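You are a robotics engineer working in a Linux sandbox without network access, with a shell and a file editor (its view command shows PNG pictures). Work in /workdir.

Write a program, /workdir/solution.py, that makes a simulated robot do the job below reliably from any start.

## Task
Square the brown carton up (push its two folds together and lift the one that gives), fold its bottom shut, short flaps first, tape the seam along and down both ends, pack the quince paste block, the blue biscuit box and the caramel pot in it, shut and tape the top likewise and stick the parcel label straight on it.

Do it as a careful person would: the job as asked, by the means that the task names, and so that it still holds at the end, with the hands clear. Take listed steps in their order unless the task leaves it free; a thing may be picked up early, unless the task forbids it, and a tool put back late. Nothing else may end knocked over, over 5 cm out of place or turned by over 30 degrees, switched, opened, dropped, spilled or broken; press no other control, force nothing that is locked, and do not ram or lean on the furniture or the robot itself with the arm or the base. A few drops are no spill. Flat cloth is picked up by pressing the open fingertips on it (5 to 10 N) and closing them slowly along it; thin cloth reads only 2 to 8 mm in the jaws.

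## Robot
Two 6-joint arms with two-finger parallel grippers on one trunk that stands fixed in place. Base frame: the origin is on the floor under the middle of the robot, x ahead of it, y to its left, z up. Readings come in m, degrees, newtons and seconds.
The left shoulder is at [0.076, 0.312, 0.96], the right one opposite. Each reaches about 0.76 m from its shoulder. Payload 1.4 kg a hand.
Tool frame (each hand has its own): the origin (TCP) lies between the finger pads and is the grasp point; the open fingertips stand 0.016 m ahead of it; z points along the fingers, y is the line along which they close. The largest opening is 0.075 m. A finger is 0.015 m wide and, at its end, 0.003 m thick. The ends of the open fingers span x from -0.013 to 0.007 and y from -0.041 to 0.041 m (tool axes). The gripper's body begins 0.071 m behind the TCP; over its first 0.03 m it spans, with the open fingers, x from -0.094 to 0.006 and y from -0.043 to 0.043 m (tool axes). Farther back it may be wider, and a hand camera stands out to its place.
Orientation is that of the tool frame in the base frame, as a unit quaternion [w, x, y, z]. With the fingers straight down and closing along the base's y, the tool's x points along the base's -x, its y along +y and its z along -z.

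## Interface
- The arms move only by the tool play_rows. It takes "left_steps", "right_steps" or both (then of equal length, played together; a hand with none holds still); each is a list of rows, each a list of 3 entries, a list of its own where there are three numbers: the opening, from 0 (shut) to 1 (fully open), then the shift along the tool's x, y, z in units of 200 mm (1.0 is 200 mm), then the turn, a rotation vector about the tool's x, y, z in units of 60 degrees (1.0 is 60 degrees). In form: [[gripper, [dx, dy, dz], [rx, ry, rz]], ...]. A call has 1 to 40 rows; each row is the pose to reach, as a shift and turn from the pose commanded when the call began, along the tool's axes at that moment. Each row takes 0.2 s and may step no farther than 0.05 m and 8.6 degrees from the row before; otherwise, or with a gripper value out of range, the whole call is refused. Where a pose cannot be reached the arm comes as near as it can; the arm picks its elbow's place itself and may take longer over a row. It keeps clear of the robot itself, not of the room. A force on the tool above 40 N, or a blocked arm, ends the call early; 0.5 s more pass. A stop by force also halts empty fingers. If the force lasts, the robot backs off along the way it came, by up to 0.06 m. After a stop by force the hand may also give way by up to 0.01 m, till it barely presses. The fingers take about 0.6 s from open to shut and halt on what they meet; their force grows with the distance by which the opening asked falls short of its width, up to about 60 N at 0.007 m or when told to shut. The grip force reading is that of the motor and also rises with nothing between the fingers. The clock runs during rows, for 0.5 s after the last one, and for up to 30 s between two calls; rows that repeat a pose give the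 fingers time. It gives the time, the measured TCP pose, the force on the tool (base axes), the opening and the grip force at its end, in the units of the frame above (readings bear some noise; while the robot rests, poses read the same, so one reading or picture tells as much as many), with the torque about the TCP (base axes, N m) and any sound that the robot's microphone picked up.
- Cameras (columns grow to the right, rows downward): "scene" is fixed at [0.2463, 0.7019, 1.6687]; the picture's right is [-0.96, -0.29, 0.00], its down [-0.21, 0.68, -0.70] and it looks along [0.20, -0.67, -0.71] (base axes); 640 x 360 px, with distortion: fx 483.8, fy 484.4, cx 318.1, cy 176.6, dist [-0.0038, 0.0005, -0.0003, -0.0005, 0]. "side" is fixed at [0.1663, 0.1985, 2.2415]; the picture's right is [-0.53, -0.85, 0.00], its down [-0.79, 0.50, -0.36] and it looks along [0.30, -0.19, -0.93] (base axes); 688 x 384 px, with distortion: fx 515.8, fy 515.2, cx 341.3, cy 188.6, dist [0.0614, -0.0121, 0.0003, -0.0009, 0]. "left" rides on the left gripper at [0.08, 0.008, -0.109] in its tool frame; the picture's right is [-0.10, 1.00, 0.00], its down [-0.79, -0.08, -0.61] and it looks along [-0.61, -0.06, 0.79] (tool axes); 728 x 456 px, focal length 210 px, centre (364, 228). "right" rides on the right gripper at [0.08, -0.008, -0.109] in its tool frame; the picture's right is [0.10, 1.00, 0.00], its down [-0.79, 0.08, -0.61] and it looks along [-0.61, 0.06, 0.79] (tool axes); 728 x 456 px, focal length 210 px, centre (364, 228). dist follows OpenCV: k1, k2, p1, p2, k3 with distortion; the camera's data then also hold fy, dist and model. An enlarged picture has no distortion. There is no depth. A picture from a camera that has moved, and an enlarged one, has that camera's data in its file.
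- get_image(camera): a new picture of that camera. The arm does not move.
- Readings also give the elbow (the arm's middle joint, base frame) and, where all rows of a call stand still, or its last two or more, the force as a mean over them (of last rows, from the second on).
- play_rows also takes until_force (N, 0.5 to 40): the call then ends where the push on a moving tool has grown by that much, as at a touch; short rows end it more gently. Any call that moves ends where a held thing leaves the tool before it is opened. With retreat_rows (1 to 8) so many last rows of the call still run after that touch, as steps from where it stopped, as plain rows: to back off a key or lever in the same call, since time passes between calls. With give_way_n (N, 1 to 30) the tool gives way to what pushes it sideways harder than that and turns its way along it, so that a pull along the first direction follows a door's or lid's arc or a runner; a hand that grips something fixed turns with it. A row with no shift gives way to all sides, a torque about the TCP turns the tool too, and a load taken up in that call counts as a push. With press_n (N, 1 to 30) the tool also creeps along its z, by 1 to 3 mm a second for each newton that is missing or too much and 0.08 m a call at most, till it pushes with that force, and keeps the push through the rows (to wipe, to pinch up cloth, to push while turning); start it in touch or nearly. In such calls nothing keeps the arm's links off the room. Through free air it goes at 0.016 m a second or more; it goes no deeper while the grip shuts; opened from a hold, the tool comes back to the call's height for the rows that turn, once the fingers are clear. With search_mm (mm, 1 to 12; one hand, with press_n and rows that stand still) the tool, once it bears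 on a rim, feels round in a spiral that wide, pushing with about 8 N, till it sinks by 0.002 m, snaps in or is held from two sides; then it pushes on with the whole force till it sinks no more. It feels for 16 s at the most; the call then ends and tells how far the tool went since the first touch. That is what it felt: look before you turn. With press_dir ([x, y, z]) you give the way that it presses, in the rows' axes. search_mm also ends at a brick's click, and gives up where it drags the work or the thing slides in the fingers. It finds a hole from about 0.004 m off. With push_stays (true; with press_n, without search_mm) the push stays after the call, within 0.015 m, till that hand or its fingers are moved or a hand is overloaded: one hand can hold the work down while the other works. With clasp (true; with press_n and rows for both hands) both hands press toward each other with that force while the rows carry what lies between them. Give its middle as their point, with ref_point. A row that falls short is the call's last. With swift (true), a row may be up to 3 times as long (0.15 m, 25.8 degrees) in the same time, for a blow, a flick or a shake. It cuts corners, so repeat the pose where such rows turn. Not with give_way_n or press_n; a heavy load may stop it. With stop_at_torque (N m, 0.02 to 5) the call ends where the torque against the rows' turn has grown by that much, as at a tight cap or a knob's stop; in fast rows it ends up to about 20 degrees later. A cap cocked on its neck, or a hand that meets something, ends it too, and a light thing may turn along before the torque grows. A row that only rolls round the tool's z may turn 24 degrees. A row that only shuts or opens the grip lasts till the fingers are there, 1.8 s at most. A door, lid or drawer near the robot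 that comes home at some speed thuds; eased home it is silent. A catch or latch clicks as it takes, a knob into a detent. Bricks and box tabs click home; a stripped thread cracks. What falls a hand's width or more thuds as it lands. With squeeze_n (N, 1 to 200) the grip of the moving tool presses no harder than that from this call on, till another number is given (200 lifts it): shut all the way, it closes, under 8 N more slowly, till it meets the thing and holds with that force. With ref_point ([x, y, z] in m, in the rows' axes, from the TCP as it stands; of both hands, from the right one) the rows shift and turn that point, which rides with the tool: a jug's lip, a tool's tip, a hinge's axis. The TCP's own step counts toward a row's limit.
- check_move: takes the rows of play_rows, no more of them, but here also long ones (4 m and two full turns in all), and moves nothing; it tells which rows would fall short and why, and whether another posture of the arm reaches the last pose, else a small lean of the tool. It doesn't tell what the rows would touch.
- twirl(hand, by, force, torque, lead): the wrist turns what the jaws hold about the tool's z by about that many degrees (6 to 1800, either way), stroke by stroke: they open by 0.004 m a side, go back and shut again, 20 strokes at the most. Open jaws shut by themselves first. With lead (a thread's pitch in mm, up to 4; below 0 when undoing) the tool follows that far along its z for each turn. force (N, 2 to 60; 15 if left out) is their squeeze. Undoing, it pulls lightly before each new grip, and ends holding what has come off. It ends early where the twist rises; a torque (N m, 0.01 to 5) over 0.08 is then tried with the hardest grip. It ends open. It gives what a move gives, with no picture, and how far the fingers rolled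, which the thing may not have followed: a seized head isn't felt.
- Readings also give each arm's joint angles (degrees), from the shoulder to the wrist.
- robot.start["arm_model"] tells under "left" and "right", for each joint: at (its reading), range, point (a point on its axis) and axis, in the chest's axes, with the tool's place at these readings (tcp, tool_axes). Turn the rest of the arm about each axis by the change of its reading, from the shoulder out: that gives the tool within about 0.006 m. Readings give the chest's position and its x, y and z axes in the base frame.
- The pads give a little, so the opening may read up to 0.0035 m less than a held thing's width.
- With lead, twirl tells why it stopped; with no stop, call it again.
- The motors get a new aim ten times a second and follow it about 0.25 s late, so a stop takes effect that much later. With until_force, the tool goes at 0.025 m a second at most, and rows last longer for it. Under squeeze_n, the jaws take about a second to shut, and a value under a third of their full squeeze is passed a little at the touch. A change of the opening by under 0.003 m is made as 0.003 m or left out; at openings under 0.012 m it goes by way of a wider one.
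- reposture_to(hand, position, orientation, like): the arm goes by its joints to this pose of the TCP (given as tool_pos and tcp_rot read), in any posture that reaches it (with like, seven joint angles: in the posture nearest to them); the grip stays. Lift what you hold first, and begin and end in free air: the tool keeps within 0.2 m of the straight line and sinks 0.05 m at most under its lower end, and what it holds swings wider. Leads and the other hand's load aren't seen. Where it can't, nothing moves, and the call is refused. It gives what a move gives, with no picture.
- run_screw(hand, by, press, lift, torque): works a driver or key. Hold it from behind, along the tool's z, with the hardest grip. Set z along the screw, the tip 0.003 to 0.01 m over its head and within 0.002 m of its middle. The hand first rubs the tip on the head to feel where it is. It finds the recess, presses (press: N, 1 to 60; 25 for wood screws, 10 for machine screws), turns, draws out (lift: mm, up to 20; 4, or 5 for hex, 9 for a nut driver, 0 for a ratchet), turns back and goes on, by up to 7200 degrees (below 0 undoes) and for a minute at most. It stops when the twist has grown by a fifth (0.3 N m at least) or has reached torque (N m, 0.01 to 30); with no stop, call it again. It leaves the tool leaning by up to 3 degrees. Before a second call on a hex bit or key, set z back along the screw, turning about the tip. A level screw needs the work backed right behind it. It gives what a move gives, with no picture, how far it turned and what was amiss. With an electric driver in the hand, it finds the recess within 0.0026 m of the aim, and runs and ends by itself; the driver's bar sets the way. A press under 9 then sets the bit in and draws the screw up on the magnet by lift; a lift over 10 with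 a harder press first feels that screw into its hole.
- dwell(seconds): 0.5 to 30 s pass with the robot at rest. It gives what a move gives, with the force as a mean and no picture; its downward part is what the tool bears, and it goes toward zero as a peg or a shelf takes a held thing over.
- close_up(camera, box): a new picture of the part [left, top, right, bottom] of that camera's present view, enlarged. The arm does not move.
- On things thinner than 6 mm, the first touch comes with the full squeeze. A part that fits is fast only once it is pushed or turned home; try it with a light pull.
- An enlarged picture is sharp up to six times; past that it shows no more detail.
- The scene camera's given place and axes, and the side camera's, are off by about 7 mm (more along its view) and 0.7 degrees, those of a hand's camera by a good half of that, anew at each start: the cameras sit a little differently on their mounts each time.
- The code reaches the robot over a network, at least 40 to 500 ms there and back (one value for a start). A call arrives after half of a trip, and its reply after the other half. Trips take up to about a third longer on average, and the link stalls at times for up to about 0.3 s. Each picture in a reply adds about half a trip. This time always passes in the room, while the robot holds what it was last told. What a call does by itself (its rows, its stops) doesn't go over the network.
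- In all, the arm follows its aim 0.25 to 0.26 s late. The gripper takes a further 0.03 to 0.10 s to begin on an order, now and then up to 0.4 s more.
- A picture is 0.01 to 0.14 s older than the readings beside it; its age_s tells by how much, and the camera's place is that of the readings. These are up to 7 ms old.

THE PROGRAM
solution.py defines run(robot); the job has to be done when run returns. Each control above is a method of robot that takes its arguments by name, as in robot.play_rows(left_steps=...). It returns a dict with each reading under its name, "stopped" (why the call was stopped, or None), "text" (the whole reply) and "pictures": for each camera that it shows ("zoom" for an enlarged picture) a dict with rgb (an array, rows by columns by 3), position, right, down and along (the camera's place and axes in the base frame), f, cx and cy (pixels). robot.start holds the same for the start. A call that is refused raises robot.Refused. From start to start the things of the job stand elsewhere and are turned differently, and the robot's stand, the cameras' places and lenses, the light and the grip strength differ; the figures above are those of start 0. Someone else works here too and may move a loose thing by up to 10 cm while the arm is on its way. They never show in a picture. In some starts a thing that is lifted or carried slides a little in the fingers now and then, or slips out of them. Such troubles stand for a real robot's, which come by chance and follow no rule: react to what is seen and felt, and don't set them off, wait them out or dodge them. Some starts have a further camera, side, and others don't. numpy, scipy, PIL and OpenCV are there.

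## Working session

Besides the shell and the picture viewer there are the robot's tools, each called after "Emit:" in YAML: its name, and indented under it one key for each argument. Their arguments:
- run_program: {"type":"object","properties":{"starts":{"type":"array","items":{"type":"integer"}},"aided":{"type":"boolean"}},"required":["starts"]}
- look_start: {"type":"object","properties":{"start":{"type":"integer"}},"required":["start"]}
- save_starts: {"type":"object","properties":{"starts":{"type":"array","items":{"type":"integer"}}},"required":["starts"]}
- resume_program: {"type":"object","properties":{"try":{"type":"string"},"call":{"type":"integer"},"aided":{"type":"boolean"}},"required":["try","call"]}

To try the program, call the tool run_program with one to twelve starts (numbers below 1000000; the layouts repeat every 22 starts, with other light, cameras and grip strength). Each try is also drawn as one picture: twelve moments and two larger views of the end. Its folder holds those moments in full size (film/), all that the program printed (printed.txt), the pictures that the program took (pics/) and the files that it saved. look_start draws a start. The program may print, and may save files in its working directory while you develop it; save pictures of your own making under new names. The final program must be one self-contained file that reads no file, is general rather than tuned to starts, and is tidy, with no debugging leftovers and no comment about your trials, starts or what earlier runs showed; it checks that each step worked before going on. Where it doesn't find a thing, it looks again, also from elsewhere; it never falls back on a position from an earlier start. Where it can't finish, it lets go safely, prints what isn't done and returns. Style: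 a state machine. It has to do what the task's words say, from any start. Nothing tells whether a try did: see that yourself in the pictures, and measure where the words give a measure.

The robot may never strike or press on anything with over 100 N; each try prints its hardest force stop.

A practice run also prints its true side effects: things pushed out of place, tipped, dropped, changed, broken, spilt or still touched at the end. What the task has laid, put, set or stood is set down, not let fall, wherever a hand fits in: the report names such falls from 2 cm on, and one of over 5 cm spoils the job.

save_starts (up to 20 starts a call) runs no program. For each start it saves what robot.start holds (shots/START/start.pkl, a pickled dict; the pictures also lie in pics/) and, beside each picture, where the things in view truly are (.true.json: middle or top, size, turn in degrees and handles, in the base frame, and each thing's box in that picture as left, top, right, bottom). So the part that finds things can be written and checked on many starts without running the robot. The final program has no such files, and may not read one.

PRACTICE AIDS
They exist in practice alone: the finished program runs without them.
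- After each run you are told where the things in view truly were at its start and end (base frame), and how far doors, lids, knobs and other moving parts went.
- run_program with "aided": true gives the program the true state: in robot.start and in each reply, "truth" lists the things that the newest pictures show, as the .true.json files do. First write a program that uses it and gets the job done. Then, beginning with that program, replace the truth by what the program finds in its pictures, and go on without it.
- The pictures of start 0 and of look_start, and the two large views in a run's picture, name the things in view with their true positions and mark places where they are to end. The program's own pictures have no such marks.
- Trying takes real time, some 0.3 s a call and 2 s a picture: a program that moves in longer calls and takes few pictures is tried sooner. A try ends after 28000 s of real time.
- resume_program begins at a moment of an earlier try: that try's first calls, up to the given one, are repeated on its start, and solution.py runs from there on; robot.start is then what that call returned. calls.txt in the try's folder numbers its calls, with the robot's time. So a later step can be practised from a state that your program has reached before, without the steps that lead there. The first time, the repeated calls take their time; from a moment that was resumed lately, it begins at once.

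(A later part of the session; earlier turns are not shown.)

View /tmp/m.png

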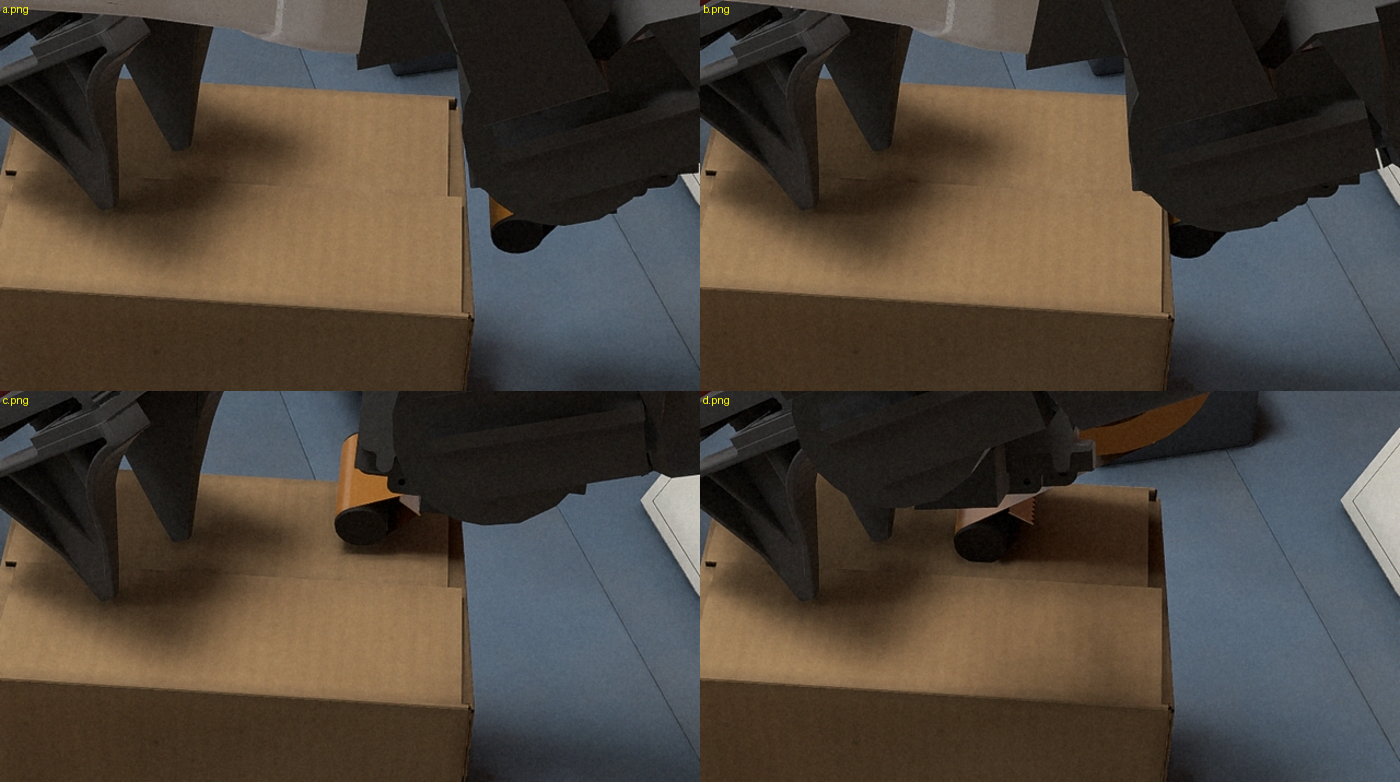

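```bash
cd /workdir && ls && wc -l *.py dev/*.py
```

```text
dev
mont.py
pics
runs
shots
solution.py
start0
    20 mont.py
   790 solution.py
   166 dev/base.py
    29 dev/cam.py
    36 dev/clear.py
   130 dev/devtools.py
    19 dev/e1.py
     8 dev/e10.py
     6 dev/e11.py
     5 dev/e12.py
     7 dev/e13.py
    10 dev/e14.py
    12 dev/e15.py
     8 dev/e16.py
    10 dev/e17.py
    17 dev/e18.py
    29 dev/e2.py
     9 dev/e3.py
    16 dev/e4.py
    30 dev/e5.py
    19 dev/e6.py
    26 dev/e7.py
    17 dev/e8.py
    31 dev/e9.py
    18 dev/gunm.py
    20 dev/mk.py
    30 dev/model.py
    36 dev/off.py
    33 dev/opt.py
    91 dev/rig0.py
   132 dev/rig1.py
   136 dev/s1.py
   102 dev/s2.py
    28 dev/s3.py
    13 dev/test_kin.py
  2089 total
```

```bash
cd /workdir/dev && cat base.py cam.py model.py gunm.py rig1.py
```

```text
import math
import re

import cv2
import numpy as np
from scipy.optimize import least_squares
from scipy.spatial.transform import Rotation

# ---------------------------------------------------------------- geometry

X, Y, Z = np.eye(3)
HANDS = ("left", "right")


def vec(*a):
    return np.array(a, float)


def unit(v):
    v = np.asarray(v, float)
    return v / np.linalg.norm(v)


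def rot(axis, degrees):
    return Rotation.from_rotvec(unit(axis) * math.radians(degrees)).as_matrix()


def rotvec(R):
    return Rotation.from_matrix(R).as_rotvec()


def angle_between(A, B):
    return math.degrees(np.linalg.norm(rotvec(A[:3, :3].T @ B[:3, :3])))


def pose(p=(0, 0, 0), R=None):
    T = np.eye(4)
    T[:3, 3] = p
    if R is not None:
        T[:3, :3] = R
    return T


def inv(T):
    return pose(-T[:3, :3].T @ T[:3, 3], T[:3, :3].T)


def apply(T, p):
    return np.asarray(p, float) @ T[:3, :3].T + T[:3, 3]


def shifted(T, d):
    return pose(T[:3, 3] + d, T[:3, :3])


def turned(T, axis, degrees, about):
    R = rot(axis, degrees)
    return pose(about + R @ (T[:3, 3] - about), R @ T[:3, :3])


def blend(A, B, s):
    R = A[:3, :3] @ Rotation.from_rotvec(s * rotvec(A[:3, :3].T @ B[:3, :3])).as_matrix()
    return pose(A[:3, 3] + s * (B[:3, 3] - A[:3, 3]), R)


def aim(z, x):
    """Tool axes with the fingers along z and the camera side as near to x as can be."""
    z = unit(z)
    x = unit(x - np.dot(x, z) * z)
    return np.column_stack([x, np.cross(z, x), z])


def wrap(a, period=360.0):
    return (a + period / 2) % period - period / 2


def heading(v):
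    return math.degrees(math.atan2(v[1], v[0]))


def toward(degrees):
    return vec(math.cos(math.radians(degrees)), math.sin(math.radians(degrees)), 0)


# ---------------------------------------------------------------- arm kinematics

LIMITS = np.array([[-148, 173], [-88, 118], [2, 175], [-88, 88], [2, 178], [-118, 118]], float)
UPPER_ARM = 0.264
FOREARM = (0.245, 0.06)
WRIST_LINK = 0.074
WRIST_IN_TOOL = vec(-0.044, 0, -0.1663)
TOOL_AT_ZERO = np.column_stack([-Z, Y, X])


def side_of(hand):
    return 1 if hand == "left" else -1


def arm_base(hand):
    return vec(0.06, 0.3 * side_of(hand), 0.96)


def arm_points(hand, q):
    """Shoulder, elbow, wrist joint, wrist centre and tool pose at joint angles q."""
    s = side_of(hand)
    R = rot(Z, -s * q[0])
    shoulder = arm_base(hand) + R @ vec(0.02, 0, 0)
    R = R @ rot(Y, q[1])
    elbow = shoulder + R @ vec(0, 0, UPPER_ARM)
    R = R @ rot(Y, q[2] - 90)
    joint = elbow + R @ vec(FOREARM[0], 0, FOREARM[1])
    R = R @ rot(Y, q[3])
    wrist = joint + R @ vec(WRIST_LINK, 0, 0)
    R = R @ rot(Z, s * (q[4] - 90)) @ rot(X, -s * q[5]) @ TOOL_AT_ZERO
    return shoulder, elbow, joint, wrist, pose(wrist - R @ WRIST_IN_TOOL, R)


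def forward(hand, q):
    return arm_points(hand, q)[4]


def inverse(hand, T):
    """Joint angles for a tool pose, and the room in degrees left to the nearest limit."""
    s = side_of(hand)
    w = apply(T, WRIST_IN_TOOL) - arm_base(hand)
    yaw = math.atan2(w[1], w[0])
    c, n = math.cos(yaw), math.sin(yaw)
    M = np.array([[c, n, 0], [-n, c, 0], [0, 0, 1]]) @ T[:3, :3] @ TOOL_AT_ZERO.T
    pitch = math.atan2(-M[2, 0], M[0, 0])
    swing = math.asin(max(-1.0, min(1.0, M[1, 0])))
    roll = math.atan2(-M[1, 2], M[1, 1])
    r = math.hypot(w[0], w[1]) - 0.02 - WRIST_LINK * math.cos(pitch)
    h = w[2] + WRIST_LINK * math.sin(pitch)
    fore, d = math.hypot(*FOREARM), math.hypot(r, h)
    bend = (d * d - UPPER_ARM ** 2 - fore ** 2) / (2 * UPPER_ARM * fore)
    over = max(0.0, bend - 0.97) * 300
    bend = math.acos(max(-1.0, min(1.0, bend)))
    q2 = math.atan2(r, h) - math.atan2(fore * math.sin(bend), UPPER_ARM + fore * math.cos(bend))
    q3 = bend + math.atan2(FOREARM[1], FOREARM[0])
    q = np.degrees([-s * yaw, q2, q3, pitch - q2 - q3 + math.pi / 2, s * swing + math.pi / 2, -s * roll])
    q[3] = wrap(q[3])
    room = float(np.min(np.minimum(q - LIMITS[:, 0], LIMITS[:, 1] - q)))
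    return q, min(room, q[2] - 25 - over)


def room(hand, T):
    return inverse(hand, T)[1]


def jacobian(hand, q, point):
    """Speed and spin of a point of the tool (tool frame) for each joint, per radian."""
    T = forward(hand, q)
    J = np.zeros((6, 6))
    for i in range(6):
        S = forward(hand, q + 0.01 * np.eye(6)[i])
        J[:, i] = np.r_[apply(S, point) - apply(T, point), rotvec(S[:3, :3] @ T[:3, :3].T)] / math.radians(0.01)
    return J


STIFFNESS = vec(80, 80, 80, 10, 10, 10)


def pushing(hand, T, force, point=(0, 0, 0.016)):
    """The command that makes the soft arm rest at T while its point pushes with this force."""
    q = inverse(hand, T)[0]
    return forward(hand, q + np.degrees(jacobian(hand, q, point)[:3].T @ force / STIFFNESS))

# ---------------------------------------------------------------- pictures


class View:
    """A picture with its camera's place; maps between pixels and the base frame."""

    def __init__(self, picture):
        self.rgb = np.ascontiguousarray(picture["rgb"])
        axes = np.column_stack([picture["right"], picture["down"], picture["along"]])
        self.T = pose(picture["position"], Rotation.from_matrix(axes).as_matrix())
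        self.f = vec(picture["f"], picture.get("fy", picture["f"]))
        self.c = vec(picture["cx"], picture["cy"]) - 0.5
        dist = picture.get("dist")
        if dist is not None:
            K = np.array([[self.f[0], 0, self.c[0]], [0, self.f[1], self.c[1]], [0, 0, 1]])
            self.rgb = cv2.undistort(self.rgb, K, np.asarray(dist, float))

    def project(self, p, T=None):
        q = apply(inv(self.T if T is None else T), p)
        return q[..., :2] / np.maximum(q[..., 2:], 1e-3) * self.f + self.c

    def ray(self, uv):
        n = (np.asarray(uv, float) - self.c) / self.f
        return np.concatenate([n, np.ones(n.shape[:-1] + (1,))], -1) @ self.T[:3, :3].T

    def on_level(self, uv, z):
        d = self.ray(uv)
        return self.T[:3, 3] + d * ((z - self.T[2, 3]) / d[..., 2:])

# ---------------------------------------------------------------- the carton
# Carton frame: origin in the middle of the squared tube, x from bottom to top, y from the right
# wall to the left one, z from the front wall (which lies on the table at first) to the back one.

TABLE = 0.74
LONG, SHORT, HIGH, CARD = 0.21, 0.14, 0.101, 0.0035
FLAP, SLOT = 0.071, 0.004
WALLS = ("front", "left", "back", "right")
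FLAPS = [(wall, end) for end in ("bottom", "top") for wall in WALLS]


def wall_frame(wall, square=90.0):
    """Middle of a wall's inner face, its direction round the tube, its outward normal and its length."""
    a = math.radians(square)
    up = vec(0, -math.cos(a), math.sin(a))
    foot = vec(0, 0, -SHORT / 2)
    if wall in ("front", "back"):
        return (foot, Y, -Z, LONG) if wall == "front" else (foot + SHORT * up, Y, Z, LONG)
    s = 1 if wall == "left" else -1
    return foot + s * LONG / 2 * Y + SHORT / 2 * up, up, s * vec(0, math.sin(a), math.cos(a)), SHORT


def flap_frame(wall, end, angle, square=90.0):
    """Middle of a flap's hinge, the hinge's direction, the way to its edge, its outer normal and its width."""
    middle, along, out, length = wall_frame(wall, square)
    axis = X if end == "top" else -X
    hinge = middle + out * CARD / 2 + axis * (HIGH / 2 - (0 if length == LONG else 0.004))
    c, s = math.cos(math.radians(angle)), math.sin(math.radians(angle))
    return hinge, along, c * axis - s * out, c * out + s * axis, length - 2 * SLOT

# ---------------------------------------------------------------- the tape gun
# Gun frame: origin in the middle of the roller, x from the handle to the roller, y toward the blade.

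ROLLER = 0.012
GUN_MIDDLE = vec(-0.1415, 0.0505, 0)


def gun_grip(tilt, back=0.205):
    """The tool's pose in the gun frame."""
    return pose((-back, 0.0335, 0.0), aim(rot(Y, -tilt) @ -Z, -X))


def gun_at(roller, travel, rise):
    """The gun upright over its way, the handle raised from the direction of travel."""
    handle = math.cos(math.radians(rise)) * travel + math.sin(math.radians(rise)) * Z
    across = np.cross(Z, travel)
    return pose(roller, np.column_stack([-handle, np.cross(across, -handle), across]))

# ---------------------------------------------------------------- moving the arms

TIP = vec(0, 0, 0.016)


class Rig:
    """Both arms, moved by poses in the base frame."""

    def __init__(self, robot):
        self.robot = robot
        self.now = {}
        self.note(robot.start)
        self.cmd = {h: self.tool(h) for h in HANDS}
        self.grip = {h: min(1.0, self.now[h + "_opening"] / 0.075) for h in HANDS}
        self.load = {h: None for h in HANDS}

    def note(self, reply):
        self.now.update({k: v for k, v in reply.items() if k != "pictures"})
        return reply

    def joints(self, hand):
        return np.delete(self.now[hand + "_joint angles"], 2)

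    def tool(self, hand):
        return pose(self.now[hand + "_tool_pos"], forward(hand, self.joints(hand))[:3, :3])

    def force(self, hand):
        return np.array(self.now[hand + "_wrist_force"], float)

    def opening(self, hand):
        return self.now[hand + "_opening"]

    def order(self, hand, T, force=None, point=TIP):
        """The command that makes the soft arm rest at T with its load while a point of the tool pushes."""
        loads = [l for l in (self.load[hand], None if force is None else (force, point)) if l is not None]
        if not loads:
            return T
        q = inverse(hand, T)[0]
        q = q + np.degrees(sum(jacobian(hand, q, p)[:3].T @ f for f, p in loads) / STIFFNESS)
        return forward(hand, np.clip(q, LIMITS[:, 0] + 1.5, LIMITS[:, 1] - 1.5))

    def play(self, paths, grips=None, carrying=False, widths=None, **options):
        """Plays one pose a row for each hand; returns why it was stopped, or None."""
        count = max(len(p) for p in paths.values())
        paths = {h: list(p) + [p[-1]] * (count - len(p)) for h, p in paths.items()}
        self.grip.update(grips or {})
        while count:
            rows = {h + "_steps": [self.row(h, T) for T in path[:40]] for h, path in paths.items()}
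            if widths is not None:
                for part in rows.values():
                    for r, w in zip(part, widths):
                        r[0] = float(w / 0.075)
            reply = self.note(self.robot.play_rows(**rows, **options))
            stop, done = reply["stopped"], min(count, 40)
            short = [h for h in paths if any(k.startswith(h + " hand out of reach") for k in reply)]
            row = re.search(r"(?:stopped in|arm can:) row (\d+)", reply["text"])
            done = int(row.group(1)) if row else done
            for h, path in paths.items():
                self.cmd[h] = self.tool(h) if stop or h in short else path[done - 1]
            if widths is not None:
                self.grip.update({h: widths[done - 1] / 0.075 for h in paths})
                widths = widths[min(done, count - 1):]
            if short:
                return "out of reach"
            if stop and (carrying or "left the tool" not in reply["text"] or not row):
                return stop
            rest = {h: path[min(done, count - 1):] for h, path in paths.items()}
            if done == count and not stop:
                break
            lead = self.between({h: self.cmd[h] for h in paths}, {h: path[0] for h, path in rest.items()}, 0.045, 8.0)
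            paths = {h: lead[h] + rest[h][1:] for h in paths}
            count = len(paths[h])
            if widths is not None:
                widths = [widths[0]] * (count - len(widths)) + widths
        return None

    def row(self, hand, T):
        D = inv(self.cmd[hand]) @ T
        return [float(self.grip[hand]), (D[:3, 3] / 0.2).tolist(), (rotvec(D[:3, :3]) / math.radians(60)).tolist()]

    @staticmethod
    def between(at, to, step, turn):
        size = max(max(np.linalg.norm(to[h][:3, 3] - at[h][:3, 3]) / step, angle_between(at[h], to[h]) / turn) for h in at)
        n = max(1, math.ceil(size))
        return {h: [blend(at[h], to[h], (k + 1) / n) for k in range(n)] for h in at}

    def go(self, step=0.03, turn=7.0, grips=None, **ways):
        """Moves the named hands in straight lines through their poses, keeping them in step."""
        options = {k: ways.pop(k) for k in list(ways) if k not in HANDS}
        ways = {h: [w] if isinstance(w, np.ndarray) else list(w) for h, w in ways.items()}
        paths, at = {h: [] for h in ways}, {h: self.cmd[h] for h in ways}
        for i in range(max(map(len, ways.values()))):
            to = {h: w[min(i, len(w) - 1)] for h, w in ways.items()}
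            for h, part in self.between(at, to, step, turn).items():
                paths[h] += part
            at = to
        return self.play(paths, grips and {h: w / 0.075 for h, w in grips.items()}, **options)

    def swing(self, hand, *targets, step=0.04, turn=7.5):
        path, a = [], inverse(hand, self.cmd[hand])[0]
        for B in targets:
            b = inverse(hand, B)[0]
            fine = [forward(hand, a + (b - a) * s) for s in np.linspace(0, 1, 41)]
            cost = np.cumsum([0] + [max(np.linalg.norm(P[:3, 3] - Q[:3, 3]) / step, angle_between(P, Q) / turn) for P, Q in zip(fine, fine[1:])])
            n = max(1, math.ceil(cost[-1]))
            path += [forward(hand, a + (b - a) * s) for s in np.interp(np.linspace(0, cost[-1], n + 1)[1:], cost, np.linspace(0, 1, 41))]
            a = b
        return path

    def travel(self, grips=None, **ways):
        """Moves the named hands by their joints through their poses."""
        paths = {h: self.swing(h, *([w] if isinstance(w, np.ndarray) else w)) for h, w in ways.items()}
        return self.play(paths, grips and {h: w / 0.075 for h, w in grips.items()})

    def settle(self, **goals):
        """Adds to the command what the joints' friction has left undone."""
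        for _ in range(2):
            off = {h: T[:3, 3] - self.tool(h)[:3, 3] for h, T in goals.items()}
            ways = {h: shifted(self.cmd[h], d) for h, d in off.items() if 0.002 < np.linalg.norm(d) < 0.02}
            if ways:
                self.go(**ways)

    def set_grip(self, rows=1, squeeze=None, **widths):
        options = {"squeeze_n": squeeze} if squeeze else {}
        return self.play({h: [self.cmd[h]] * rows for h in widths}, {h: w / 0.075 for h, w in widths.items()}, **options)

    def look(self, camera):
        return View(self.note(self.robot.get_image(camera=camera))["pictures"][camera])

    def zoom(self, camera, box):
        return View(self.note(self.robot.close_up(camera=camera, box=[float(b) for b in box]))["pictures"]["zoom"])
```

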